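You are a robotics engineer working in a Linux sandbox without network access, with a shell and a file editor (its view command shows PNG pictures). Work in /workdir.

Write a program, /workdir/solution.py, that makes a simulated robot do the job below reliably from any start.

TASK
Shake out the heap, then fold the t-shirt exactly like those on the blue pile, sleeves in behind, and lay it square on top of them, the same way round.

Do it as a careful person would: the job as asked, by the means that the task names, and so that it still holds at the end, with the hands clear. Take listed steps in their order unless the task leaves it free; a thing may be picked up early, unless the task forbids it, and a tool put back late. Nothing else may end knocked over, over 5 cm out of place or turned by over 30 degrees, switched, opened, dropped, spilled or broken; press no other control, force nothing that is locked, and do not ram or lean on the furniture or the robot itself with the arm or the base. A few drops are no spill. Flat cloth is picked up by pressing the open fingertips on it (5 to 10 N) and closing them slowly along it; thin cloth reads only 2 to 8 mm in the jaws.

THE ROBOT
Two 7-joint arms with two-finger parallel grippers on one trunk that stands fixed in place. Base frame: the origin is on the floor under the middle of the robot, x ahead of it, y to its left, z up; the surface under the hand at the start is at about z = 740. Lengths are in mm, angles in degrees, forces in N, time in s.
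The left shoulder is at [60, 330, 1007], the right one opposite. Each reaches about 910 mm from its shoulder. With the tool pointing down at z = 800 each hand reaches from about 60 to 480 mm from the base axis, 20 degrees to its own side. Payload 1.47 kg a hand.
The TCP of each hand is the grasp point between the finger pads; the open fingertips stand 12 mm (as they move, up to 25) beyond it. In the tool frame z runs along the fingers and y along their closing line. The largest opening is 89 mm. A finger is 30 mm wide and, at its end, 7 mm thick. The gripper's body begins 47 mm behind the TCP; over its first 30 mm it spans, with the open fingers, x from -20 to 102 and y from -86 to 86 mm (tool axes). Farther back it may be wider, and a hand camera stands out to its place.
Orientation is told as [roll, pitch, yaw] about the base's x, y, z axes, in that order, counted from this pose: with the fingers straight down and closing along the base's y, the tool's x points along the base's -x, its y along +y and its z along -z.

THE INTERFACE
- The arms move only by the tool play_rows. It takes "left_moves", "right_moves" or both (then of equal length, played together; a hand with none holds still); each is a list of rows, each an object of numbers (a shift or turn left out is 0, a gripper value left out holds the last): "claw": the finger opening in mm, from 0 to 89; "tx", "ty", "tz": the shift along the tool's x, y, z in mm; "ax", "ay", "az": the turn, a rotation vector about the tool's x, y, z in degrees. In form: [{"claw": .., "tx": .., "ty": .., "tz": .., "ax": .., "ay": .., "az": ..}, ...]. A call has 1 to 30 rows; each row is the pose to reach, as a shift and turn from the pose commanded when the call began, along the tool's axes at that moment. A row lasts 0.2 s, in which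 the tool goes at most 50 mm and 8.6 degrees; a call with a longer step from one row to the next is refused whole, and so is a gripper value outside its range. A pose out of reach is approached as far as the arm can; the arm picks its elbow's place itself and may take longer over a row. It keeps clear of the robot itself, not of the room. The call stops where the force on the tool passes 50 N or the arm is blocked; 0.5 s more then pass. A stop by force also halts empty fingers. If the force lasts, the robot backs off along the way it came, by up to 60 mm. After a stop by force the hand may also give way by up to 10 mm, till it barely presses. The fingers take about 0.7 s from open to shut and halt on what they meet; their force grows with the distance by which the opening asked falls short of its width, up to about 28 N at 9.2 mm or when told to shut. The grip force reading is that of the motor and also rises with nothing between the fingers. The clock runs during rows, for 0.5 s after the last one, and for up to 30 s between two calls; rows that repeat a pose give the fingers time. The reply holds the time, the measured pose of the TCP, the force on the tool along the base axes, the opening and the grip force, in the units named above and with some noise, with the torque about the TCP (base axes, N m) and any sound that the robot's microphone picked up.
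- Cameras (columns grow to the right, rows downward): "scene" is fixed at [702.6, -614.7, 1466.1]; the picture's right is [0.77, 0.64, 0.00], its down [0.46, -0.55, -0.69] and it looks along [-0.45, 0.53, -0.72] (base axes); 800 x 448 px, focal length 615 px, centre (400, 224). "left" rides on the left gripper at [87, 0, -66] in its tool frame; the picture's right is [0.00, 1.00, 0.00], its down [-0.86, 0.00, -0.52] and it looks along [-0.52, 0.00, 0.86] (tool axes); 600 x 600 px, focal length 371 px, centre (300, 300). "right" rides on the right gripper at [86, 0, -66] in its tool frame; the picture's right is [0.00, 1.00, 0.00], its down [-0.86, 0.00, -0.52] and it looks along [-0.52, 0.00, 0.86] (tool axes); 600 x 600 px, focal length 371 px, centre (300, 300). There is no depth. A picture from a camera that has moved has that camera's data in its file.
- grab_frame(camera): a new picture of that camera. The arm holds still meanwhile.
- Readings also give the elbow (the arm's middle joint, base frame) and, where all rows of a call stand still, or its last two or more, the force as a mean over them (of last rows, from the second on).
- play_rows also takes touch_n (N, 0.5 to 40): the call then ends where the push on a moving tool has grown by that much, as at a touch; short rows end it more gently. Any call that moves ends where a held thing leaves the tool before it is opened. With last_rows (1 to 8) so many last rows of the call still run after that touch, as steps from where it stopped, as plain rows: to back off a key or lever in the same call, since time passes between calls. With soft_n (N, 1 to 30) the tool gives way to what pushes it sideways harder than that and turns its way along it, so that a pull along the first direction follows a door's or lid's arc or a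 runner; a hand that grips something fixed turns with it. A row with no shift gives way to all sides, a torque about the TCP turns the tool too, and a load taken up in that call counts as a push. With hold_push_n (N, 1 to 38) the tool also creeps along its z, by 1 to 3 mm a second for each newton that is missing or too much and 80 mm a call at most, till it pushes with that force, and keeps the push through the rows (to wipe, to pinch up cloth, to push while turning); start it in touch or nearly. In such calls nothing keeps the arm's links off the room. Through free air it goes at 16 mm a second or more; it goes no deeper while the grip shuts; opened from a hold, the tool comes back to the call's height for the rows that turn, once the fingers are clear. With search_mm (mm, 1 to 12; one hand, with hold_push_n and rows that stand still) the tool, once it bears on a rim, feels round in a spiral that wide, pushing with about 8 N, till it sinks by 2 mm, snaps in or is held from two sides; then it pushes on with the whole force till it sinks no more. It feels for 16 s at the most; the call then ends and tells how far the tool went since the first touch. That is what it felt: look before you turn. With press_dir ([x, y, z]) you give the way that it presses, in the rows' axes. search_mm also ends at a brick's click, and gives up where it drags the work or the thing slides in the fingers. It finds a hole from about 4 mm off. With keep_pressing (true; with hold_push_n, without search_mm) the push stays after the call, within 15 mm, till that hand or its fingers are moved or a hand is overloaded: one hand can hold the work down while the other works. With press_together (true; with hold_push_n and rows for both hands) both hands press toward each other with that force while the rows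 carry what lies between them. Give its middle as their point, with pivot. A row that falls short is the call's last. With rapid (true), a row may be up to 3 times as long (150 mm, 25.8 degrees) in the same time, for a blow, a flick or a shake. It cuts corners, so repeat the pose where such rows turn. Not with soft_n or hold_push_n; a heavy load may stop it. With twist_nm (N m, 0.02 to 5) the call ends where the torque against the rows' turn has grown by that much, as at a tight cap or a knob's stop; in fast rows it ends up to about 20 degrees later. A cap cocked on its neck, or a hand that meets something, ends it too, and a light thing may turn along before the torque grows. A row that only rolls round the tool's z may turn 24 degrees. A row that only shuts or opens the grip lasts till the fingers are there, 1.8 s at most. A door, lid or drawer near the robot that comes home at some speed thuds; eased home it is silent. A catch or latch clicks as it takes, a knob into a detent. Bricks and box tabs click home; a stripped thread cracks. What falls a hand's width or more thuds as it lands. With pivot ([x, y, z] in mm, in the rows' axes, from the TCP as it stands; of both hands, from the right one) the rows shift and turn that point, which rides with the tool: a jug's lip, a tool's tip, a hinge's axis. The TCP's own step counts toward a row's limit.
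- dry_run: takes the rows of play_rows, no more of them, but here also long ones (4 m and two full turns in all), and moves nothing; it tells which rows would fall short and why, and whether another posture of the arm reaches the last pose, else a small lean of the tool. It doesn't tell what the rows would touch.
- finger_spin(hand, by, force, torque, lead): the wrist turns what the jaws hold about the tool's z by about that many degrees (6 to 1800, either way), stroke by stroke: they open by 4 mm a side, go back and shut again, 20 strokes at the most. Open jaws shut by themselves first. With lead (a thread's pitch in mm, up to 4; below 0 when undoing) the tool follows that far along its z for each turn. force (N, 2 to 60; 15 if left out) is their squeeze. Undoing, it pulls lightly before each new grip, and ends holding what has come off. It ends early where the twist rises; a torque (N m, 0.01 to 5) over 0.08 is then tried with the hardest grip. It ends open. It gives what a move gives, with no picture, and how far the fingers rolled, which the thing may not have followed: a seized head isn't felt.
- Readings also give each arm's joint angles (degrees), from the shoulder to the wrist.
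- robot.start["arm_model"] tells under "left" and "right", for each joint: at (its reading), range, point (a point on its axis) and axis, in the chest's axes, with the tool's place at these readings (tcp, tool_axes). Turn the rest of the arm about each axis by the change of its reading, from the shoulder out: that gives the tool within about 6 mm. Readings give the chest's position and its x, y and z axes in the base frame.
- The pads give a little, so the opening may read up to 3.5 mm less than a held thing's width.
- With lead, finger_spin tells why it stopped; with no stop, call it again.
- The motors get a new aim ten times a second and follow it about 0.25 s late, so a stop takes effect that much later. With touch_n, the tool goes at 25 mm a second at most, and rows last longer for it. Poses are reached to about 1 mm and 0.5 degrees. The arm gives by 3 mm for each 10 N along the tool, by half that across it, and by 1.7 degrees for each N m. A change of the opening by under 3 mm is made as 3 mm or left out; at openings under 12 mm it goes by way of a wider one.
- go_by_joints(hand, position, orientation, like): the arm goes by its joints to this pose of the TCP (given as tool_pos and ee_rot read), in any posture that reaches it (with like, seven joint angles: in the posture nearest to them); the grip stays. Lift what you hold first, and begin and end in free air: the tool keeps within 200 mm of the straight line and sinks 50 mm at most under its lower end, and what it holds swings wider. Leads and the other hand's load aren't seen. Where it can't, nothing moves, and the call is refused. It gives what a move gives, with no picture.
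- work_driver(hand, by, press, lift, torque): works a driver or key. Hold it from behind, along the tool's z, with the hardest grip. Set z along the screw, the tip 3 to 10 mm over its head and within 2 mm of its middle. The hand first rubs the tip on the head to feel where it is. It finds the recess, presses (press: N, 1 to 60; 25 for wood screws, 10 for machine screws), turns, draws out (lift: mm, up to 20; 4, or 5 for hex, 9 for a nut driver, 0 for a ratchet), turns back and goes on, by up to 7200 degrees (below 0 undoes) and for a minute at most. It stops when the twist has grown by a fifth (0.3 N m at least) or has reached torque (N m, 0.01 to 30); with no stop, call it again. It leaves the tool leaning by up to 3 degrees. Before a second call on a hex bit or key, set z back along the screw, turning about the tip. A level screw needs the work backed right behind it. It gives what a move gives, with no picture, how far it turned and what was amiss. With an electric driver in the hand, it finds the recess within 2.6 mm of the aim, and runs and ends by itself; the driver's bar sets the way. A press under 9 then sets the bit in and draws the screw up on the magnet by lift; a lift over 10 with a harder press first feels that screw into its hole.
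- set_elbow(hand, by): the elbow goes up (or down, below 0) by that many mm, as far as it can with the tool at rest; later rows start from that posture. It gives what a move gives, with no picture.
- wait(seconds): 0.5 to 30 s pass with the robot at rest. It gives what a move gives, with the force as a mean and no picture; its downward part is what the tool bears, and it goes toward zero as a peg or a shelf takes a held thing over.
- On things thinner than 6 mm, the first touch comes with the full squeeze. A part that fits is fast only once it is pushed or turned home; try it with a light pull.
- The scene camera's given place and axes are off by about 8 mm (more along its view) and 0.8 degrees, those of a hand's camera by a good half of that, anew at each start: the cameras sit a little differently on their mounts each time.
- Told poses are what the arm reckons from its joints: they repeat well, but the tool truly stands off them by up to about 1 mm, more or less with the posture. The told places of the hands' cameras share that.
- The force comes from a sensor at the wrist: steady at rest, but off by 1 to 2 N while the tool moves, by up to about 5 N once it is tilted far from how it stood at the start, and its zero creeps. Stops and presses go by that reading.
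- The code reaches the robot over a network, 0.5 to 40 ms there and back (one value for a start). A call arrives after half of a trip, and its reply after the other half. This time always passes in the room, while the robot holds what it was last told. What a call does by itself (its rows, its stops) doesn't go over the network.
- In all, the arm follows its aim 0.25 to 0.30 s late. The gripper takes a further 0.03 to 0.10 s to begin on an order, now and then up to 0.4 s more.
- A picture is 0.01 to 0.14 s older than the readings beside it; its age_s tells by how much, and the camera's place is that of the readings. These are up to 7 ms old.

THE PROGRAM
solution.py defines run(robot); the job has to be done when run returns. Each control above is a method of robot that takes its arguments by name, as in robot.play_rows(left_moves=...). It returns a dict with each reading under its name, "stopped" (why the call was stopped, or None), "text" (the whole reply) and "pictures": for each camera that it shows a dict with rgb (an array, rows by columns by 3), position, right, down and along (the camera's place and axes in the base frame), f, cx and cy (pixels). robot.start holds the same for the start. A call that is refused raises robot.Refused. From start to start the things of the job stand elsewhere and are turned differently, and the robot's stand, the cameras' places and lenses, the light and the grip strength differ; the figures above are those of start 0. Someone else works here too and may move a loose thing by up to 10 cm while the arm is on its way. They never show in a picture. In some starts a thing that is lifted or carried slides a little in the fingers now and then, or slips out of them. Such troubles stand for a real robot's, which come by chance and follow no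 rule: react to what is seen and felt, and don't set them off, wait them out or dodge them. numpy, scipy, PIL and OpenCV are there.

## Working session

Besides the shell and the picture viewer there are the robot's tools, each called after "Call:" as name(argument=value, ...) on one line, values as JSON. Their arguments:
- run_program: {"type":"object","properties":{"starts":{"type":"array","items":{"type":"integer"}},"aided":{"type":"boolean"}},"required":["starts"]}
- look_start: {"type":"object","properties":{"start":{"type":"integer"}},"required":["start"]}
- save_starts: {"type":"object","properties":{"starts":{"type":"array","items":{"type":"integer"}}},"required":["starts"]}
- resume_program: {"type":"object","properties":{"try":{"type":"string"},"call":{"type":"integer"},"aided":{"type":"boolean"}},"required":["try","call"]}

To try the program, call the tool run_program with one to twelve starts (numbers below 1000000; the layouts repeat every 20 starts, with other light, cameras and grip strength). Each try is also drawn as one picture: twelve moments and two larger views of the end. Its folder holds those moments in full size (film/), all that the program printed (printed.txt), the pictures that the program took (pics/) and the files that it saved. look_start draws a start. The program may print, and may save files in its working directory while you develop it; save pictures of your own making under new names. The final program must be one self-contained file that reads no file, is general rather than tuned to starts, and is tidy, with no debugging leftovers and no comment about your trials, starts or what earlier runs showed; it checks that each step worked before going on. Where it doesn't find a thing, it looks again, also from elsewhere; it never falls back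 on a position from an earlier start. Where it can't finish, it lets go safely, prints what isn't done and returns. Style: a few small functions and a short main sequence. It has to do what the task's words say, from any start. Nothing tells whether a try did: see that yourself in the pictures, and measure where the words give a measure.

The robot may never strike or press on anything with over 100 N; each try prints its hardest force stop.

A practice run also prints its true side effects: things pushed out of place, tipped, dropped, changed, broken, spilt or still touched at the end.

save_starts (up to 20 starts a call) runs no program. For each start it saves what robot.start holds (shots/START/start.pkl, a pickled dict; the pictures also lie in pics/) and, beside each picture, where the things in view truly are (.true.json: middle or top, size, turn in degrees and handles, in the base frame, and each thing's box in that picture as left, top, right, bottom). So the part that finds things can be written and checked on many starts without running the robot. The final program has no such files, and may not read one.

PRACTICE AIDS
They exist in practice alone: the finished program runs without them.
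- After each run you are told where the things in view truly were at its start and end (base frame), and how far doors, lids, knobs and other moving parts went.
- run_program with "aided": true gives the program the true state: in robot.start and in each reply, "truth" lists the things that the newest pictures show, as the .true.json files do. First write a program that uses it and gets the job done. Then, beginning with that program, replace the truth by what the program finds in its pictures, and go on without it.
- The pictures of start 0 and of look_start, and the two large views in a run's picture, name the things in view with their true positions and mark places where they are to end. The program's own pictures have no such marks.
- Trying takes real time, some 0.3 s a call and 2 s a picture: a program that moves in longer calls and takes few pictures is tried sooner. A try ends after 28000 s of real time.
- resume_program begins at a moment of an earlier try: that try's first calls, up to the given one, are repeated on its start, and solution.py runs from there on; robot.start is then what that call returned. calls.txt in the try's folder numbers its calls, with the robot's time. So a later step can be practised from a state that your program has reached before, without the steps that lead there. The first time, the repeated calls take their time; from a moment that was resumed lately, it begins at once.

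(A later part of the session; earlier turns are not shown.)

View /tmp/m.png

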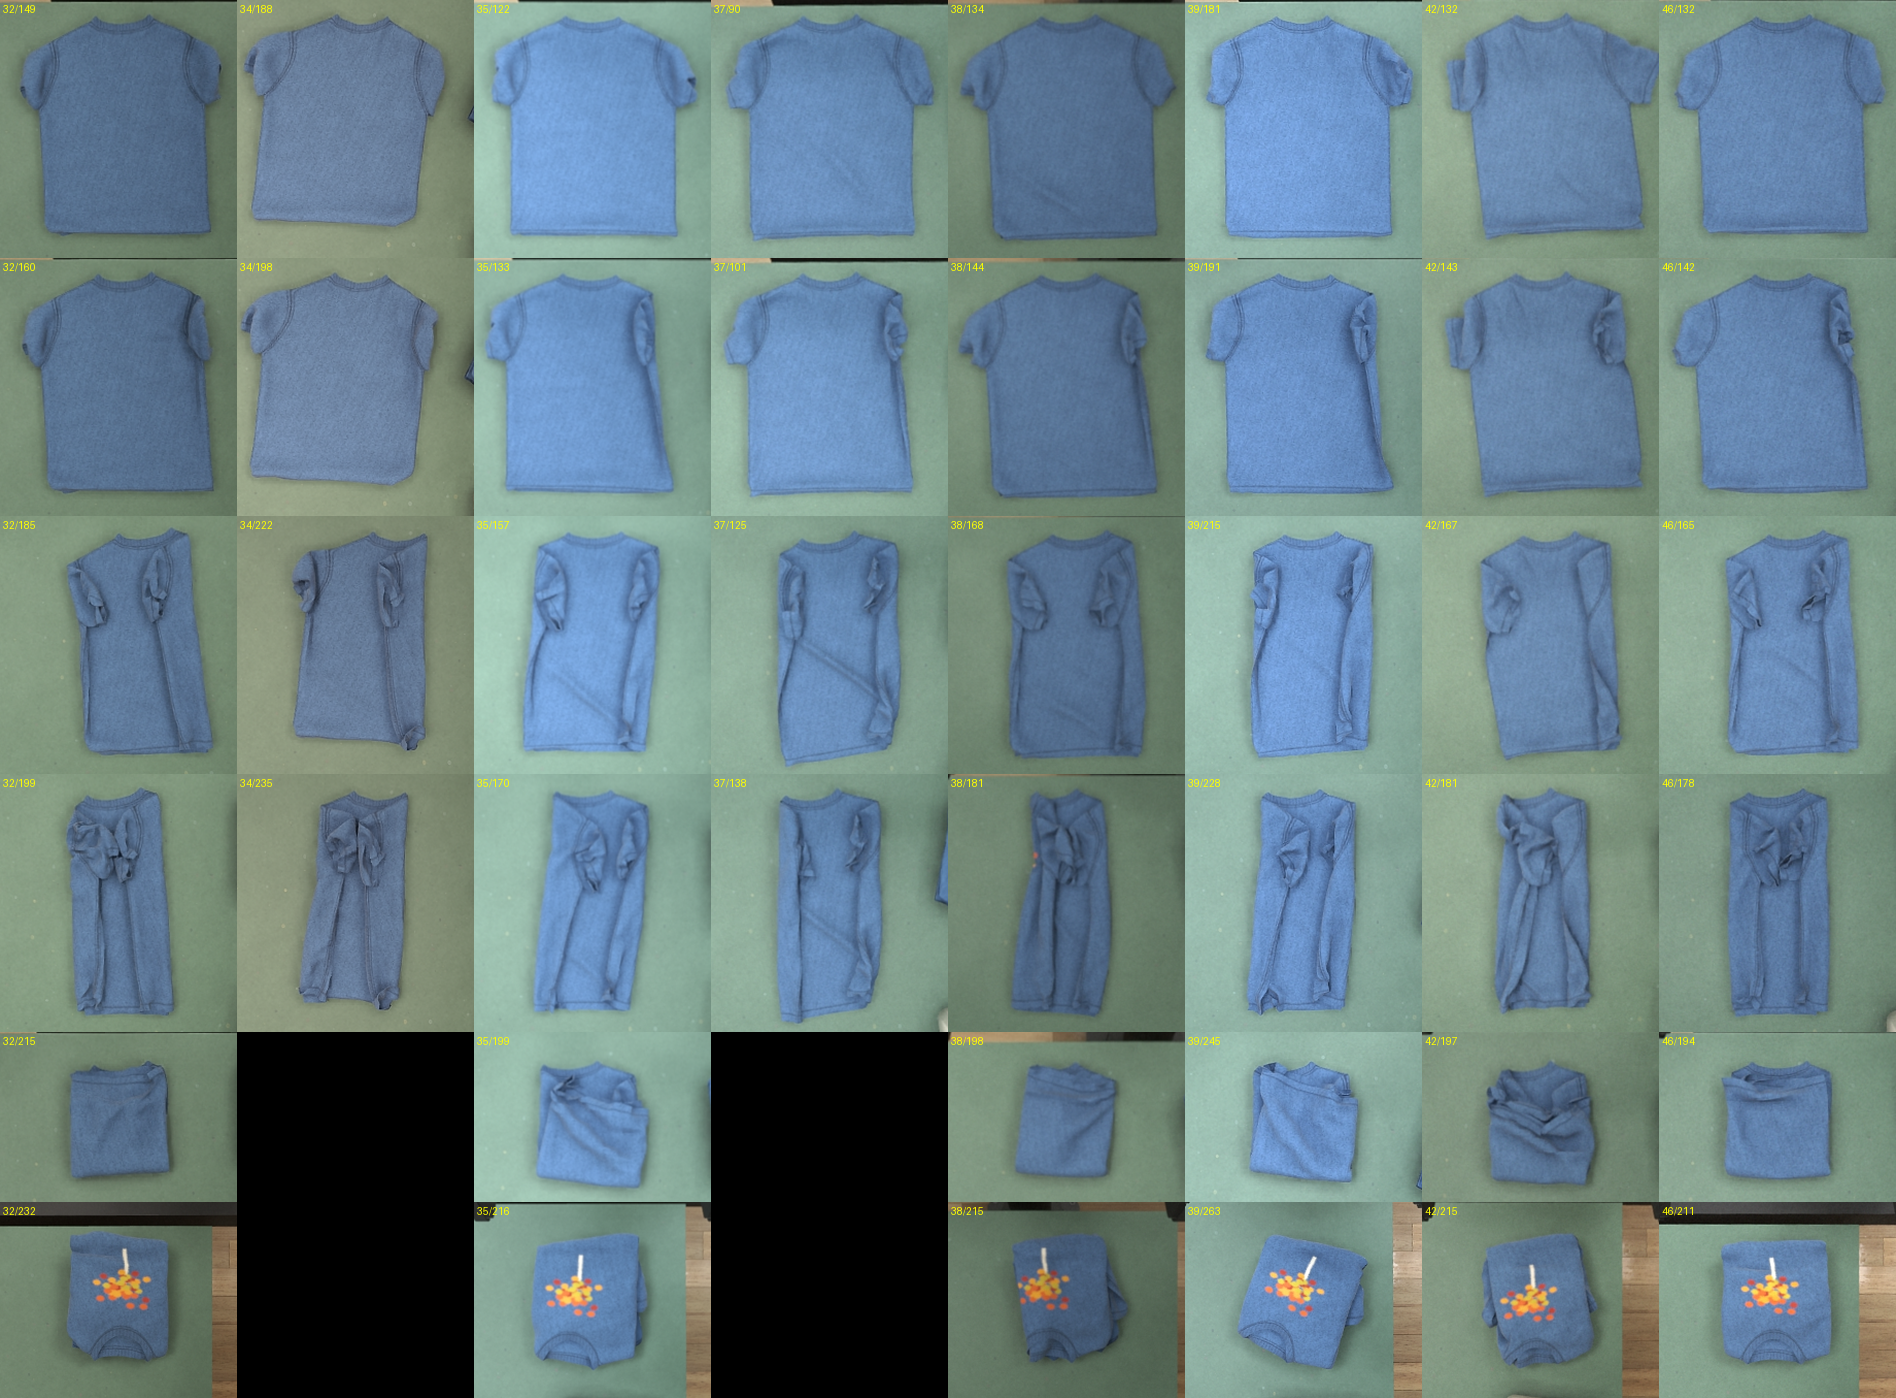

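```bash
cd /workdir; wc -l dev/src/*; cat dev/src/a_head.py dev/src/b_see.py
```

```text
  115 dev/src/a_head.py
  122 dev/src/b_see.py
  110 dev/src/c_arms.py
   96 dev/src/d_scene.py
  115 dev/src/e_spread.py
  172 dev/src/f_fold.py
   43 dev/src/z_dbg.py
  773 total
"""Shake out a heaped T-shirt, fold it like those on the pile and lay it on top of them.

Places on the table are (x, y) in the base frame; heights (h) are those of the fingertips over the table.
"""
import cv2
import numpy as np
from scipy import ndimage as ndi
from scipy.optimize import least_squares, minimize
from scipy.spatial.transform import Rotation as Rot

HANDS = ("left", "right")
SHOULDER = {"left": np.array([60.0, 330.0, 1007.0]), "right": np.array([60.0, -330.0, 1007.0])}
DOWN = np.diag([-1.0, 1.0, -1.0])
TABLE = 740.0
# Plan views of the table: the place of their first cell, their size in cells, and mm per cell.
ORIGIN, GRID, MM = np.array([150.0, -950.0]), (380, 680), 2.0
# The outline of a T-shirt lying open, as (across, down from the collar).
HALF = [(0, 12), (54, 0), (136, 45), (235, 105), (192, 182), (160, 172), (160, 428)]
OUTLINE = np.array(HALF + [(-u, v) for u, v in HALF[:0:-1]], float)
BODY, LENGTH = HALF[-1]


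class Mishap(Exception):
    """A step did not work."""


class Missed(Mishap):
    """The fingers shut on nothing; the shirt still lies as it did."""


# ---------------------------------------------------------------- geometry

def heading(v):
    return np.degrees(np.arctan2(v[1], v[0]))


def unit(degrees):
    return np.array([np.cos(np.radians(degrees)), np.sin(np.radians(degrees))])


def wrap(angle, period=360):
    return (angle + period / 2) % period - period / 2


def distances(P, xy):
    return np.linalg.norm(P - xy, axis=-1)


class Frame:
    """Axes of a shirt on the table: u runs across it, v away from the collar, whose heading is given."""

    def __init__(self, origin, collar):
        self.origin, self.collar = np.array(origin, float), collar
        self.axes = np.array([unit(collar - 90), -unit(collar)])

    def xy(self, uv):
        return self.origin + np.asarray(uv, float) @ self.axes

    def uv(self, xy):
        return (np.asarray(xy, float) - self.origin) @ self.axes.T


def ori(toward, tilt=0, spin=0):
    """Tool axes with the fingers tilted toward a heading; the camera faces that heading plus the spin."""
    return Rot.from_euler("ZYZ", [toward, 180 - tilt, 180 - spin], degrees=True).as_matrix()


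def to_tips(R):
    """From the TCP to where the shut fingertips meet the table: with their lower corner, if they tilt."""
    return 25 * R[:, 2] - 13 * np.clip(4 * R[2, 0], -1, 1) * R[:, 0]


def tips(xy, h, R):
    """The pose that puts the fingertips h over a place."""
    return np.array([xy[0], xy[1], TABLE + h]) - to_tips(R), R


def outward(hand, xy):
    return heading(xy - SHOULDER[hand][:2])


def in_reach(hand, p, R, limit=622):
    flange = p - 247 * R[:, 2] - SHOULDER[hand]
    along = flange @ R[:, 2]
    return np.hypot(along, np.linalg.norm(flange - along * R[:, 2]) - 76) < limit


def aim(hand, xy, h, face):
    """A pose for carrying: the camera faces the given heading, the tool tilts only as far as reach needs."""
    out = outward(hand, xy)
    for tilt in range(0, 66, 2):
        pose = tips(xy, h, ori(out, tilt, face - out))
        if in_reach(hand, *pose):
            return pose
    raise Mishap(f"a place is out of the {hand} hand's reach")


def pinch_aim(hand, xy, face, least_tilt=0):
    """Tool axes for pinching: both fingertips level, and facing as nearly the given way as reach allows."""
    out = outward(hand, xy)
    face = out + wrap(face - out)
    for k in np.linspace(0, 1, 6):
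        for tilt in range(least_tilt, int(31 + 15 * k), 2):
            R = ori(face + k * (out - face), tilt)
            if in_reach(hand, *tips(xy, 0, R), 628):
                return R
    raise Mishap(f"a part of the shirt is out of the {hand} hand's reach")


def side_by_side(toward, lean=0, roll=0):
    """Tool axes for two hands close together, in a V, both closing along a heading and leaning toward it."""
    turn = Rot.from_rotvec(-np.radians(lean) * np.r_[unit(toward + 90), 0]).as_matrix()
    return {"left": turn @ ori(toward - 90, 32 - roll), "right": turn @ ori(toward + 90, 32 + roll)}


# ---------------------------------------------------------------- pictures

def project(pic, P):
    d = P - pic["position"]
    depth = np.maximum(d @ pic["along"], 1e-6)
    return np.array([pic["cx"] + pic["f"] * (d @ pic["right"]) / depth, pic["cy"] + pic["f"] * (d @ pic["down"]) / depth])


def corrected(pic, error):
    """A picture's data, put right for the turn and shift of the camera on its mount."""
    axes = np.array([pic["right"], pic["down"], pic["along"]])
    right, down, along = Rot.from_rotvec(error[:3], degrees=True).as_matrix() @ axes
    return dict(pic, position=pic["position"] + error[3:6] @ axes, right=right, down=down, along=along)


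PLACES = np.moveaxis(np.indices(GRID), 0, 2) * MM + ORIGIN


def plan_view(pic, h=6.0):
    """The shares of red, green and blue on the level h, as seen from straight above; NaN where unseen."""
    u, v = project(pic, np.dstack([PLACES, np.full(GRID, TABLE + h)])).astype("f4") - 0.5
    rgb = cv2.GaussianBlur(pic["rgb"].astype("f4") + 1, (0, 0), 0.7)
    rgb = cv2.remap(rgb, u, v, cv2.INTER_LINEAR, borderValue=(np.nan,) * 3)
    total = rgb.sum(2, keepdims=True)
    return rgb / np.where(total > 45, total, np.nan)


def print_mask(view):
    return view[..., 0] - view[..., 2] > 0.2


def cloth_mask(view, table):
    """Where the view is bluer than the table's colour, or shows the print."""
    red, green, blue = np.moveaxis(view - table, 2, 0)
    printed = ndi.binary_closing(ndi.binary_dilation(print_mask(view)), iterations=3)
    return ndi.binary_opening(ndi.binary_fill_holes((blue - green > 0.085) | printed))


def marks_on(mask, view):
    """The places on a patch of cloth that are far less blue than the rest of it."""
    blueness = view[..., 2] - view[..., 0]
    return PLACES[ndi.binary_erosion(mask, iterations=3) & (blueness < np.nanmedian(blueness[mask]) / 2)]


def blobs(mask, least=1500):
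    labels, _ = ndi.label(mask)
    return [labels == k for k in np.flatnonzero(np.bincount(labels.ravel()) > least) if k]


def box_of(mask, collar):
    """The frame in the middle of a patch's tightest rectangle, near the given heading, and its size."""
    P = PLACES[mask]
    middle, _, angle = cv2.minAreaRect(P.astype("f4"))
    frame = Frame(middle, collar + wrap(angle - collar, 90))
    return frame, np.ptp(frame.uv(P), axis=0)


def tip_of(P, score):
    """A place just inside the cloth's best-scoring tip, and the heading in which that tip points."""
    end = P[score.argmax()]
    d = distances(P, end)
    return P[d < 32].mean(0), heading(end - P[d < 70].mean(0))


def find_hem(P):
    """The frame in the middle of the hem and half its width, if the lower body lies spread out."""
    best, found = 0.84, None
    for down in range(-100, 101, 10):
        a, b = (P[(P @ unit(down + side)).argmax()] for side in (45, -45))
        half = np.linalg.norm(a - b) / 2
        frame = Frame((a + b) / 2, heading(a - b) + 90)
        u, v = frame.uv(P).T
        inside = np.sum((v > -150) & (v < 5) & (abs(u) < BODY + 5)) * MM ** 2
        overlap = inside / (2 * BODY * 150 + np.sum(v > -150) * MM ** 2 - inside)
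        if 0.85 * BODY < half < 1.1 * BODY and overlap > best:
            best, found = overlap, (frame, half)
    log("hem", best)  #dbg
    return found


def fit_outline(mask, start):
    """The frame that lays the open shirt's outline on the patch, and the misfit along its body."""
    depth = (ndi.distance_transform_edt(~mask) - ndi.distance_transform_edt(mask)) * MM
    ring = np.vstack([np.linspace(a, b, int(distances(a, b) / 8), endpoint=False)
                      for a, b in zip(OUTLINE, np.roll(OUTLINE, -1, 0))])
    ring = ring[ring[:, 1] < LENGTH - 35]  # the hem may be turned under

    def frame(x):
        return Frame(Frame(x[:2], x[2] / 4).xy([0, -LENGTH / 2]), x[2] / 4)

    def misfit(x):
        return ndi.map_coordinates(depth, ((frame(x).xy(ring) - ORIGIN) / MM).T, order=1, mode="nearest")

    x = np.r_[start.xy([0, LENGTH / 2]), 4 * start.collar]
    for softness in (20, 6):
        simplex = x + np.vstack([np.zeros(3), 20 * np.eye(3)])
        x = minimize(lambda x: np.log1p((misfit(x) / softness) ** 2).mean(), x, method="Nelder-Mead",
                     options=dict(initial_simplex=simplex, xatol=0.3, fatol=1e-4)).x
    body = (abs(ring[:, 0]) < 110) | (ring[:, 1] > 230)
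    log("fit", frame(x).origin, frame(x).collar, np.percentile(abs(misfit(x)[body]), [50, 80, 90, 95, 100]))  #dbg
    return frame(x), np.percentile(abs(misfit(x)[body]), 90)


def fit_left_fold(mask, start, width):
    """The frame of a strip that wide along the patch's folded left edge, and how crooked that edge is."""
    U = start.uv(PLACES[mask])
    edge = np.array([(extent(U, 1, v - 8, v + 8), v) for v in range(70, 390, 20)])
    slope, offset = np.polyfit(edge[:, 1], edge[:, 0], 1)
    frame = Frame(start.xy([offset - width / 2, 0]), start.collar + np.degrees(np.arctan(slope)))
    frame = Frame(frame.xy([0, frame.uv(PLACES[mask])[:, 1].min()]), frame.collar)
    return frame, np.ptp(frame.uv(start.xy(edge))[:, 0])


def extent(U, side, v0, v1):
    """How far the cloth reaches to one side between two distances from the collar."""
    return (side * U[(U[:, 1] > v0) & (U[:, 1] < v1), 0]).max(initial=0)


def length_at(U, u):
    return U[abs(U[:, 0] - u) < 10, 1].max(initial=0)
```

```bash
cd /workdir; cat dev/src/c_arms.py dev/src/d_scene.py
```

```text
# ---------------------------------------------------------------- arms

class Arms:
    def __init__(self, robot):
        self.robot, self.last = robot, robot.start

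    def pose(self, hand):
        turn = Rot.from_euler("xyz", self.last[hand + "_ee_rot"], degrees=True).as_matrix()
        return np.array(self.last[hand + "_tool_pos"], float), turn @ DOWN

    def tip(self, hand):
        p, R = self.pose(hand)
        return p + to_tips(R) - [0, 0, TABLE]

    def holds(self, hand):
        return 1 < self.last[hand + "_gripper_width"] < 25

    def check_hold(self, hands):
        if not all(map(self.holds, hands)):
            raise Mishap("the shirt slipped out of the fingers")

    def call(self, control, **arguments):
        try:
            self.last = control(**arguments)
        except self.robot.Refused as refusal:
            raise Mishap(f"a move was refused: {refusal}") from refusal

    def travel(self, hand, p, R):
        """Go by the joints, into the plain elbow-up posture."""
        turn = Rot.from_matrix(R @ DOWN).as_euler("xyz", degrees=True)
        self.call(self.robot.go_by_joints, hand=hand, position=p.tolist(), orientation=turn.tolist(), like=[0, 0, 0, 80, 0, 80, 0])
        note(self, "joints", [hand])  #dbg

    def play(self, paths, claw=None, **how):
        """Play a list of poses for each hand, a row a pose, with one opening for all rows or one for each."""
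        count = max(map(len, paths.values()))
        claws = np.empty((count, 0)) if claw is None else np.broadcast_to(claw, count)[:, None]
        for first in range(0, count, 30):
            moves = {}
            for hand, path in paths.items():
                p0, R0 = self.pose(hand)
                rows = [[*(p - p0) @ R0, *Rot.from_matrix(R0.T @ R).as_rotvec(degrees=True), *opening]
                        for (p, R), opening in list(zip(path, claws))[first:first + 30]]
                moves[hand + "_moves"] = [dict(zip(("tx", "ty", "tz", "ax", "ay", "az", "claw"), map(float, row))) for row in rows]
            self.call(self.robot.play_rows, **moves, **how)
            note(self, " ".join(how) + ("" if claw is None else f" claw{claw}"), list(paths))  #dbg
            if self.last["stopped"] and "touch_n" in how:
                return
            if self.last["stopped"]:
                raise Mishap(self.last["stopped"])

    def move(self, ways, step=44, slack=15, **how):
        """Move the hands together through their lists of poses, in straight lines."""
        now = {hand: self.pose(hand) for hand in ways}
        paths = {hand: [] for hand in ways}
        for poses in zip(*ways.values()):
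            goal = dict(zip(ways, poses))
            shift = {hand: goal[hand][0] - now[hand][0] for hand in ways}
            turn = {hand: Rot.from_matrix(now[hand][1].T @ goal[hand][1]).as_rotvec() for hand in ways}
            n = 1 + int(max(max(np.linalg.norm(shift[hand]) / step, np.linalg.norm(turn[hand]) / np.radians(7.3)) for hand in ways))
            for hand, (p, R) in now.items():
                paths[hand] += [(p + shift[hand] * k / n, R @ Rot.from_rotvec(turn[hand] * k / n).as_matrix()) for k in range(1, n + 1)]
            now = goal
        self.play(paths, **how)
        if "touch_n" not in how and any(distances(self.pose(hand)[0], now[hand][0]) > slack for hand in ways):
            log("SHORT", [l for l in self.last["text"].splitlines() if "short" in l], [self.last[h + "_joint angles"] for h in ways])  #dbg
            raise Mishap("a hand fell short of its aim")

    def move_both(self, poses, **how):
        self.move({hand: [pair[hand] for pair in poses] for hand in HANDS}, **how)

    def park(self, hand, pose):
        """Go to a pose in free air with open fingers, and there untwist the arm if its posture has drifted."""
        self.move({hand: [pose]}, slack=60, claw=89)
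        if abs(self.last[hand + "_joint angles"][2]) > 80:
            log("UNTWIST", hand, self.last[hand + "_joint angles"])  #dbg
            self.travel(hand, *pose)
            log("UNTWISTED", hand, self.last[hand + "_joint angles"])  #dbg

    def shift(self, shifts, **how):
        self.move({hand: [(self.pose(hand)[0] + d, self.pose(hand)[1])] for hand, d in shifts.items()}, **how)

    def grip(self, hands, claw, **how):
        self.play({hand: [self.pose(hand)] for hand in hands}, claw, **how)

    def pinch(self, goals, opening, above=40):
        """Press the open fingertips on the cloth at each hand's place, and shut them along it."""
        for hand, (xy, R) in reversed(goals.items()):
            h = above + 40 if in_reach(hand, *tips(xy, above + 40, R), 635) else above
            self.move({hand: [tips(xy, h, R)]}, claw=opening)
        self.move({hand: [tips(xy, above, R)] for hand, (xy, R) in goals.items()})
        for hand, (xy, R) in goals.items():
            self.move({hand: [tips(xy, -15, R)]}, touch_n=3)
            self.grip([hand], 0, hold_push_n=7, press_dir=(-R[2]).tolist())
        if any(self.last[hand + "_grasp_force"] < 15 for hand in goals):
            self.grip(goals, 0)
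        if not all(map(self.holds, goals)):
            self.let_go(goals)
            raise Missed("the fingers did not get hold of the shirt")

    def shake(self, hands, times, drop=120):
        poses = {hand: self.pose(hand) for hand in hands}
        self.play({hand: ([(p - [0, 0, drop], R)] * 2 + [(p, R)] * 2) * times for hand, (p, R) in poses.items()}, rapid=True)
        self.check_hold(hands)

    def let_go(self, hands, opening=36):
        self.grip(hands, opening)
        self.shift({hand: ([0, 0, 40] - 50 * self.pose(hand)[1][:, 2]) * (self.tip(hand)[2] < 200) for hand in hands}, slack=60)


# ---------------------------------------------------------------- the table and what is on it

class Scene:
    """Finds the pile, the free part of the table and the shirt with the right hand's camera."""

    def __init__(self, arms):
        self.arms, self.error = arms, np.zeros(6)
        arms.travel("left", *tips((300, 520), 340, ori(30, 10)))
        arms.travel("right", *tips((408, -150), 565, ori(0, 20)))
        self.top = 40.0
        self.find_pile([(408, -150), (408, -20), (408, -350)])
        self.calibrate()
        self.find_pile([(408, min(self.pile.origin[1] - 170, -40)), (408, -150), (408, -20)])
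        self.find_room()

    def look(self, xy, h=565, R=ori(0, 20)):
        self.arms.park("right", tips(xy, h, R))
        got = self.arms.robot.grab_frame(camera="right")
        keep(got, corrected(got["pictures"]["right"], self.error), h)  #dbg
        return corrected(got["pictures"]["right"], self.error)

    def find_pile(self, viewpoints):
        """The pile is the squarest blue patch of a folded shirt's size that has a print on top."""
        for xy in viewpoints:
            pic = self.look(xy)
            top, foot = plan_view(pic, self.top), plan_view(pic, 0)
            self.colour = np.nanmedian(foot[60:280], axis=(0, 1))
            best = 0.72
            for patch in blobs(cloth_mask(top, self.colour) & cloth_mask(foot, self.colour)):
                printed = PLACES[patch & print_mask(top)]
                if len(printed) > 300 and not np.isnan(top[ndi.binary_dilation(patch, iterations=3)]).any():
                    frame, size = box_of(patch, heading(PLACES[patch].mean(0) - printed.mean(0)))
                    fill = patch.sum() * MM ** 2 / size.prod()
                    log("pile?", frame.origin, frame.collar, size, fill)  #dbg
                    if fill > best and 150 < size.min() and size.max() < 300:
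                        best, self.pile, self.size, self.pile_mask = fill, frame, size + 10, patch
            if best > 0.72:
                return
        raise Mishap("the pile was not found")

    def calibrate(self):
        """Find how the camera sits on its mount, and the pile's height, from several views of its print."""
        middle, views = self.pile.origin, []
        near = np.array([middle[0] - 20, min(middle[1], 80)])
        for face, tilt, h, dy in ((-40, 25, 300, 0), (40, 25, 300, 0), (120, 25, 300, -50), (40, 10, 450, -100)):
            pic = self.look(near + [0, dy], h, ori(face, tilt))
            printed = PLACES[print_mask(plan_view(pic, self.top)) & (distances(PLACES, middle) < 115)]
            if len(printed) > 300:
                views.append((pic, project(pic, np.r_[printed.mean(0), TABLE + self.top]), len(printed)))
        whole = 0.85 * max((area for _, _, area in views), default=0)
        views = [(pic, pixel) for pic, pixel, area in views if area > whole]

        def misfit(x):
            errors = [(project(corrected(pic, x), x[6:]) - pixel) / 0.4 for pic, pixel in views]
            return np.r_[np.ravel(errors), x[:3] / 0.5, x[3:6] / 5]

        if len(views) >= 3:
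            fit = least_squares(misfit, np.r_[np.zeros(6), middle, TABLE + self.top])
            log("calibration", len(views), fit.x, fit.cost)  #dbg
            if fit.cost < 25:
                self.error, self.top = fit.x[:6], fit.x[8] - TABLE

    def find_room(self):
        """The table's near edge, and how far it is free to the left and to the right of the heap."""
        x, y = np.moveaxis(PLACES, 2, 0)
        self.left = y[self.pile_mask].min() - 18
        view = plan_view(self.look((408, min(self.left - 280, -300))), 0)
        bare = distances(view, self.colour) < 0.035
        self.edge = x[:, 0][np.argmax(bare[:, (y[0] < self.left) & (y[0] > self.left - 500)].mean(1) > 0.5)]
        other = ~bare & ~np.isnan(view[..., 0]) & (x > self.edge + 20) & (x < self.edge + 520)
        self.right = self.left - 850
        cloth = blobs(cloth_mask(view, self.colour) & (y < self.left) & (y > self.left - 600))
        for thing in blobs(ndi.binary_opening(other & ~ndi.binary_dilation(sum(cloth, np.zeros(GRID)), iterations=12), iterations=2), 150):
            if y[thing].mean() > self.left - 300:
                self.left = min(self.left, y[thing].min())
            else:
                self.right = max(self.right, y[thing].max())
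        log("room", self.edge, self.left, self.right)  #dbg

    def shirt(self, aside=270, h=6):
        """The patch that the shirt covers on the level h, and the places where its print shows."""
        self.arms.park("left", tips((380, self.left + 330), 340, ori(-15, 10)))
        room = (PLACES[..., 0] > self.edge - 20) & (PLACES[..., 1] > self.right + 10)
        for dy in (aside, 150, 450):
            view = plan_view(self.look((self.edge + 218, min(self.left - dy, -140))), h)
            patches = sorted(blobs(cloth_mask(view, self.colour) & room), key=lambda patch: np.sum(patch & ~self.pile_mask))
            for patch in patches[:-1]:
                if (patch & self.pile_mask).any():
                    self.pile_mask, self.left = patch, min(self.left, PLACES[patch][:, 1].min())
            rest = blobs(patches[-1] & ~ndi.binary_dilation(self.pile_mask, iterations=5)) if patches else []
            if rest:
                mask = max(rest, key=np.sum)
                return mask, marks_on(mask, view)
        raise Mishap("the shirt was not found")
```

```bash
cd /workdir; cat dev/src/e_spread.py
```

```text
# ---------------------------------------------------------------- shaking out

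def string_out(arms, scene, xy, points_to, above=45):
    """Hang the shirt up by one tip, shake it and draw it out along the table; returns where that tip ends."""
    out = outward("right", xy)
    face = out + wrap(points_to - out, 180)
    arms.pinch({"right": (xy, pinch_aim("right", xy, face))}, 50, above)
    x, y = scene.edge + 260, min(scene.left - 70, -130)
    start = max(y - 490, scene.right + 130)
    arms.move({"right": [aim("right", xy, 250, face), aim("right", np.array([x, y - 280]), 560, -30)]})
    arms.shake(["right"], 2)
    arms.move({"right": [aim("right", np.array([x, y]), h, -30) for y, h in ((start, 540), (y - 330, 340), (y, 30))]})
    arms.let_go(["right"])
    return np.array([x, y])


def spanned(x, y, h, half):
    return {hand: aim(hand, np.array([x, y + side * half]), h, -90) for hand, side in zip(HANDS, (1, -1))}


def stretch_out(arms, scene, ends, opening=50):
    """Shake the shirt by two places (the left hand's first) and lay it down; returns where they end.

    If the taut span is that of the hem, it is laid away from the robot, else toward it.
    """
    face = heading(ends[1] - ends[0])
    arms.pinch({hand: (xy, pinch_aim(hand, xy, face)) for hand, xy in zip(HANDS, ends)}, opening)
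    x, y, half = scene.edge, scene.left - 280, min(0.47 * distances(*ends), 185)
    lifted = {hand: aim(hand, 0.85 * xy + 0.15 * np.mean(ends, 0), 130, face) for hand, xy in zip(HANDS, ends)}
    arms.move_both([lifted, spanned(x + 260, y, 490, half)])
    arms.shake(HANDS, 1)
    arms.shift({"left": [0, 265 - half, 0], "right": [0, half - 265, 0]}, touch_n=2.5)
    half = (arms.tip("left") - arms.tip("right"))[1] / 2 - 4
    log("SPAN", 2 * half)  #dbg
    arms.move_both([spanned(x + 260, y, 490, half - 6)])
    arms.shake(HANDS, 1)
    if abs(half - (BODY - 15)) < 15:
        y, way = scene.left - 238, ((10, 470), (10, 395), (432, 15))
    else:
        way = (450, 370), (330, 240), (110, 25)
    arms.move_both([spanned(x + dx, y, h, half) for dx, h in way])
    arms.let_go(HANDS)
    return np.array([[x + way[-1][0], y + side * half] for side in (1, -1)])


def next_ends(P, held):
    """After a stretch along a diagonal: the corner that hung down, with its neighbour along the hem or the shoulders."""
    apex = tip_of(P, P[:, 0])[0]
    ends = [tip_of(P, P @ [-0.3, side])[0] for side in (1, -1)]
    thin, thick = sorted(ends, key=lambda end: np.sum(distances(P, end) < 110))
    chord = Frame(thin, heading(thin - apex))
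    U = chord.uv(P) * [-np.sign(chord.uv(thick)[0]), 1]
    bulge = [U[abs(U[:, 1] - v) < 6, 0].max(initial=-99) for v in np.linspace(0.3, 1, 8) * distances(thin, apex)]
    log("chord", distances(thin, apex), bulge)  #dbg
    along_hem = 1.1 * BODY < distances(thin, apex) < 2 * BODY and 0 < min(bulge) and max(bulge) < 35
    return sorted([thin if along_hem else thick, apex], key=lambda xy: xy @ unit(-80))


def lies_open(mask):
    """The shirt's frame, if it lies open with its collar toward the robot."""
    frame, misfit = fit_outline(mask, Frame(PLACES[mask].mean(0) - [LENGTH / 2, 0], 180))
    U = frame.uv(PLACES[mask])
    sleeves = [extent(U, side, 85, 115) for side in (1, -1)]
    lengths = [length_at(U, u) for u in (-130, 0, 130)]
    log("open", misfit, sleeves, lengths)  #dbg
    return frame if misfit < 12 and min(sleeves) > BODY + 10 and LENGTH - 35 < min(lengths) and np.ptp(lengths) < 25 else None


def take_hem(arms, scene, P, marks, frame, half):
    """Stretch the shirt by its hem so that it lands face down; if the hands can't take it so, turn it first."""
    side = -1 if np.sum(frame.uv(marks)[:, 1] > -255) > 10 else 1  # the side that the left hand has to hold
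    ends = frame.xy([[side * (half - 14), -10], [side * (14 - half), -10]])
    log("HEM side", side, frame.uv(marks)[:, 1].max(initial=-999), len(marks))  #dbg
    if abs(wrap(heading(ends[0] - ends[1]) - 75)) < 90 and distances(ends[0], SHOULDER["left"][:2]) < 845:
        return "hem", stretch_out(arms, scene, ends, 40)
    return "string", string_out(arms, scene, *tip_of(P, frame.uv(P) @ [side, -0.3]))


def shake_out(arms, scene):
    """Regrasp and shake the shirt until it lies open and face down, with its collar toward the robot."""
    done, held = [None], None
    for _ in range(STEPS):
        mask, marks = scene.shirt()
        P = PLACES[mask]
        stretched = done[-1] in ("stretch", "restretch", "hem")
        frame = lies_open(mask) if stretched and len(marks) < 100 else None
        if frame:
            return frame
        hem = find_hem(P) if stretched and done[-3:] != ["hem"] * 3 else None
        log("STATE", done[-1], len(marks) > 100, hem and (hem[0].origin.round(), round(hem[0].collar), round(hem[1])))  #dbg
        far = tip_of(P, distances(P, P.mean(0) if held is None else np.mean(np.atleast_2d(held), 0)))
        try:
            if hem:
                step, held = take_hem(arms, scene, P, marks, *hem)
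            elif done[-1] == "string" and distances(far[0], held) > 330:
                step, held = "stretch", stretch_out(arms, scene, [tip_of(P, distances(P, far[0]))[0], far[0]])
            elif done[-1] in ("stretch", "hem") and held[0, 0] < P[:, 0].mean():
                step, held = "restretch", stretch_out(arms, scene, next_ends(P, held))
            else:
                step, held = "string", string_out(arms, scene, *far, 45 if done[-1] else 70)
        except Mishap as trouble:
            log("MISHAP", trouble)  #dbg
            put_down(arms, scene)
            step, held = "mishap", None
        done.append(step)
    raise Mishap("the shirt does not come to lie open")


def put_down(arms, scene):
    """Open both hands; what hangs from them is first lowered onto the free part of the table."""
    if any(arms.holds(hand) and arms.tip(hand)[2] > 120 for hand in HANDS):
        arms.move_both([spanned(scene.edge + 260, scene.left - 290, h, 110) for h in (470, 90)])
    arms.let_go(HANDS)
```

```bash
cd /workdir; cat dev/src/f_fold.py dev/src/z_dbg.py; cat /tmp/v.py; cat dev/build.py
```

```text
# ---------------------------------------------------------------- folding and stacking

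def arch(frame, start, end, R, rise):
    """Poses that carry a pinched (u, v) over to another, where they end that much higher."""
    start, end = np.array(start, float), np.array(end, float)
    return [tips(frame.xy(start + (end - start) * (1 - np.cos(t)) / 2), rise * t / np.pi + 0.4 * distances(start, end) * np.sin(t), R)
            for t in np.linspace(0, np.pi, 9)[1:]]


def tuck_sleeve(arms, scene, frame, U, side):
    """Turn a sleeve over onto the back, so that the side has a straight edge."""
    u = extent(U, side, 70, 180)
    v = np.clip(U[side * U[:, 0] > u - 25, 1].mean(), 110, 135)
    u -= 18 + max(frame.xy([side * (u - 18), v])[1] - (scene.left - 22), 0)
    start, end = (side * u, v), (side * (BODY - 52), v)
    R = pinch_aim("right", frame.xy(start), frame.collar - 180)
    arms.pinch({"right": (frame.xy(start), R)}, 32)
    arms.move({"right": arch(frame, start, end, R, 14)}, step=20)
    arms.let_go(["right"], 24)


def pull_needed(scene, frame, width):
    """How far the shirt has to come to the left for the left hand to reach what it holds later."""
    room = scene.left - width / 2 - 25 - frame.xy([0, 108])[1]
    pull = 0
    while pull < room and distances(frame.xy([[pull - 180, 108], [pull + 40, 408]]), SHOULDER["left"][:2]).max() > 820:
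        pull += 5
    return pull


def fold_side(arms, scene, guess, side, width):
    """Fold the left (1) or right (-1) side with its sleeve over onto the back; returns the shirt's frame."""
    for tucks in range(3):
        mask, _ = scene.shirt(scene.left - guess.origin[1])
        frame, misfit = fit_outline(mask, guess) if side > 0 else fit_left_fold(mask, guess, width)
        U = frame.uv(PLACES[mask])
        log("side", side, frame.origin, frame.collar, misfit, [round(extent(U, side, v, v + 20)) for v in range(30, 420, 40)])  #dbg
        if misfit > 20 or abs(extent(U, side, 240, 300) - BODY) > 25:
            raise Mishap("the shirt does not lie straight for folding")
        if extent(U, side, 70, 180) < BODY + 20 or tucks == 2:
            break
        tuck_sleeve(arms, scene, frame, U, side)
    v = length_at(U, side * (BODY - 30)) - 20
    hem, sleeve = (extent(U, side, v - 18, v + 7) - 8, v), (extent(U, side, 100, 130) - 16, 114)
    grasps = {"left": hem, "right": sleeve} if side > 0 else {"left": sleeve, "right": hem}
    # What the fingers gather up at the hem is lost to the flap, while the sleeve's bulk pushes the fold outward.
    lines = {hand: width / 2 + (16 if grasps[hand] is hem else -8) for hand in HANDS}
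    pulled = Frame(frame.xy([pull_needed(scene, frame, width) if side > 0 else 0, 0]), frame.collar)
    goals, ways = {}, {}
    for hand, (u, v) in grasps.items():
        start, end = (side * u, v), (side * (2 * lines[hand] - u), v)
        if hand == "left":
            far = max(frame.xy(start), pulled.xy(end), key=lambda xy: distances(xy, SHOULDER[hand][:2]))
            R = pinch_aim(hand, far, outward(hand, far), 30 * (side < 0))
        else:
            R = pinch_aim(hand, frame.xy(start), frame.collar - 180)
        h = 0.8 * (u - lines[hand]) + 5
        taut = (side * (u - h * h / 200), v)  # where the cloth, rising to the hand, just reaches
        goals[hand] = frame.xy(start), R
        ways[hand] = [tips(frame.xy(taut), h, R), tips(pulled.xy(taut), h, R)] + arch(pulled, start, end, R, 10 if grasps[hand] is hem else 17)[3:]
    log("fold", side, grasps, pulled.origin)  #dbg
    arms.pinch(goals, 28)
    arms.move(ways, step=20)
    arms.check_hold(HANDS)
    arms.let_go(HANDS, 28)
    return pulled


def folded_box(scene, size, h):
    """The frame and size of the partly folded shirt, which has to be about as large as given."""
    mask, _ = scene.shirt(130, h)
    frame, found = box_of(mask, 180)
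    U = frame.uv(PLACES[mask])
    log("box", frame.origin, frame.collar, found, mask.sum() * MM ** 2 / found.prod(), [(round(extent(U, 1, v, v + 20)), round(extent(U, -1, v, v + 20))) for v in np.arange(-found[1] / 2 + 30, found[1] / 2 - 15, 60)])  #dbg
    if np.abs(found - size).max() > 35:
        raise Mishap("a fold did not come out at the size of those on the pile")
    return frame, U, found[1] / 2


def end_corners(U, end, inside):
    """The (u, v) at which the hands hold the two corners of the folded shirt's far end."""
    return {hand: (side * (extent(U, side, end - 45, end - 15) - 16), end - inside) for hand, side in zip(HANDS, (1, -1))}


def fold_half(arms, scene, size):
    """Carry the hem over toward the collar, so far that the shirt is as long as those on the pile."""
    frame, U, end = folded_box(scene, (size[0], LENGTH), 8)
    corners = end_corners(U, end, 10)
    R = {hand: pinch_aim(hand, frame.xy(corners[hand]), frame.collar + 90 * side, 30) for hand, side in zip(HANDS, (1, -1))}
    arms.pinch({hand: (frame.xy(corners[hand]), R[hand]) for hand in HANDS}, 40)
    way = 2 * (2 * end - 30 - size[1])
    arms.move({hand: [tips(frame.xy([u, v - way / 8]), way / 6, R[hand])] + arch(frame, (u, v), (u, v - way), R[hand], 24)[2:]
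               for hand, (u, v) in corners.items()}, step=25)
    arms.check_hold(HANDS)
    arms.let_go(HANDS, 30)


def stack(arms, scene, size):
    """Lift the folded shirt by its fold and lay it, collar first and front up, on the pile."""
    arms.park("left", tips((300, 520), 340, ori(30, 10)))
    scene.find_pile([(408, min(scene.pile.origin[1] - 170, -40)), (408, -150), (408, -20)])
    frame, U, end = folded_box(scene, size, 14)
    places = end_corners(U, end, 11)
    pile, top, hang, stop = scene.pile, scene.top, 2 * end - 15, end - 25
    roll = np.clip((pile.origin[1] - 30) / 7, -5, 15)
    tools = side_by_side(frame.collar - 180, 0, roll)
    arms.pinch({hand: (frame.xy(places[hand]), tools[hand]) for hand in HANDS}, 44)

    def lifting(v, h):
        return {hand: tips(frame.xy([places[hand][0], v]), h, tools[hand]) for hand in HANDS}

    def laying(v, h, lean=0):
        return {hand: tips(pile.xy([-places[hand][0], v]), top + h, R) for hand, R in side_by_side(pile.collar, lean, roll).items()}

    first = stop - 14 - hang
    up = [lifting(end - 11 - hang * (1 - np.cos(t)), hang * np.sin(t)) for t in np.radians([30, 60, 85])]
    arms.move_both(up + [lifting(end - hang, top + hang + 40), laying(first, hang + 40)], step=25)
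    arms.check_hold(HANDS)
    arms.move_both([laying(first, hang + 5), laying(stop - 30, V["h"] + 5, 8), laying(stop, V["h"], 8)], step=20)
    arms.check_hold(HANDS)
    away = [laying(stop + k * V["back"] / 6, V["h"], 8 - k * V["back"] / 30) for k in range(1, 7)]
    arms.play({hand: [pair[hand] for pair in away] for hand in HANDS}, V["claws"])
    arms.let_go(HANDS, V["claws"][-1])
    arms.move_both([laying(0, 170)], slack=100)


def check_stack(arms, scene):
    """Seen from above, nothing may stand out from the pile, and the print has to lie along its middle."""
    arms.park("left", tips((300, 520), 340, ori(30, 10)))
    pic = scene.look((scene.pile.origin[0] - 20, min(scene.pile.origin[1], 80)), 420, ori(0, 20))
    view = plan_view(pic, scene.top + 12)
    near = max(blobs(cloth_mask(view, scene.colour)), key=lambda patch: np.sum(patch & scene.pile_mask))
    cloth = near & ~ndi.binary_dilation(scene.pile_mask, iterations=4)
    beyond = (abs(scene.pile.uv(PLACES[cloth])) - scene.size / 2).max(initial=0)
    printed = scene.pile.uv(PLACES[print_mask(plan_view(pic, scene.top + 25)) & near])
    U = scene.pile.uv(PLACES[cloth_mask(view, scene.colour) & near])  #dbg
    log("CHECK", beyond, U.min(0), U.max(0), len(printed), len(printed) and printed.mean(0), scene.size)  #dbg
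    log("RESULT", result(scene.pile))  #dbg
    if beyond > 25 or len(printed) < 300 or abs(printed[:, 0].mean()) > 25:
        raise Mishap("the shirt does not lie square on the pile")


def with_retries(step, *args):
    """Do a step, looking anew and trying again while the fingers miss the cloth."""
    for _ in range(2):
        try:
            return step(*args)
        except Missed:
            log("MISSED")  #dbg
            pass
    return step(*args)


def run(robot):
    arms = Arms(robot)
    scene = Scene(arms)
    size = scene.size - [8, 0]
    for _ in range(2):
        try:
            frame = shake_out(arms, scene)
            for side in (1, -1):
                frame = with_retries(fold_side, arms, scene, frame, side, size[0])
            with_retries(fold_half, arms, scene, size)
            with_retries(stack, arms, scene, size)
            check_stack(arms, scene)
            return
        except Mishap as trouble:
            log("RESTART", trouble)  #dbg
            put_down(arms, scene)
            return  #dbg




import time, builtins, traceback
_log = open("log.txt", "w", buffering=1)
_S = dict(n=0, t0=time.time(), truth=None)
def _r(v):
    if isinstance(v, (np.ndarray, float, np.floating)): return np.round(v, 2).tolist()
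    if isinstance(v, (list, tuple)): return [_r(x) for x in v]
    if isinstance(v, dict): return {k: _r(x) for k, x in v.items()}
    return v
def log(*a):
    builtins.print(*map(_r, a), file=_log)
def note(arms, what, hands):
    l = arms.last
    _S["n"] += 1
    log(f"#{_S['n']} [{time.time()-_S['t0']:.0f}s {l['time_s']:.0f}] {what} {str(l['stopped'] or '')[:110].replace('the force on the tool changed by as much as was asked','touch')}", *[f"| {h[0]} {arms.tip(h).round().astype(int).tolist()} F{l[h+'_wrist_force']} w{l[h+'_gripper_width']} g{l[h+'_grasp_force']:.0f} j{l[h+'_joint angles'][6]:.0f}" for h in hands])
def keep(got, pic, h):
    _S["n"] += 1
    t = next((t for t in got.get("truth") or [] if "own_corners" in t), None)
    _S["truth"] = got.get("truth")
    log(f"#{_S['n']} look", t and (t["own_corners"], t["neck"], t["lies_open"], t["top_z"]))
    u, v = project(pic, np.dstack([PLACES, np.full(GRID, TABLE + (6 if h > 500 else 45))])).astype("f4") - 0.5
    out = cv2.remap(pic["rgb"], u, v, cv2.INTER_LINEAR)
    cv2.imwrite(f"raw_{_S['n']:03d}.png", out[..., ::-1])
    if t:
        for k, p in enumerate(t["own_corners"] + [t["neck"]]):
            i, j = ((np.array(p[:2]) - ORIGIN) / MM).astype(int)
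            cv2.circle(out, (int(j), int(i)), 4, [(255, 0, 0), (255, 0, 0), (255, 255, 0), (255, 255, 0), (255, 255, 255)][k], 1)
    cv2.imwrite(f"plan_{_S['n']:03d}.png", out[..., ::-1])
def result(pile):
    T = _S["truth"] or []
    t = next((t for t in T if "own_corners" in t), None)
    p = max((t for t in T if t["name"].startswith("folded")), key=lambda t: t["centre"][2], default=None)
    if not (t and p): return T
    f = Frame(p["centre"][:2], p["yaw"] + 90)
    return dict(corners=f.uv(np.array(t["corners"])[:, :2]).round(), neck=f.uv(t["neck"][:2]).round(), own=f.uv(np.array(t["own_corners"])[:, :2]).round(), top=t["top_z"], est=[f.uv(pile.origin).round(), round(wrap(pile.collar - f.collar))])
_run = run
def run(robot):
    try:
        _run(robot)
    except Exception:
        log(traceback.format_exc())
        print("EXC")
import os
_k = int(os.getcwd().split("start")[-1])
STEPS = 11
V = [dict(h=18, back=24, claws=[0, 14, 22, 30, 38, 44]), dict(h=28, back=12, claws=[0, 14, 18, 22, 22, 22]), dict(h=28, back=30, claws=[0, 16, 24, 32, 32, 32])][_k % 3]
log("VAR", V)
import sys, glob, re
src = "".join(open(f).read() for f in sorted(glob.glob("/workdir/dev/src/[a-y]_*.py")))
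if sys.argv[1:] == ["final"]:
    src = "".join(l for l in src.splitlines(True) if "#dbg" not in l)
    src = re.sub(r"except (\w+) as trouble:\n(?=(?:(?!trouble).*\n){4})", r"except \1:\n", src)
else:
    src += open("/workdir/dev/src/z_dbg.py").read()
    for f in sys.argv[1:]: src += open(f).read()
compile(src, "solution.py", "exec")
open("/workdir/solution.py", "w").write(src)
print(len(src.splitlines()), "lines")
```

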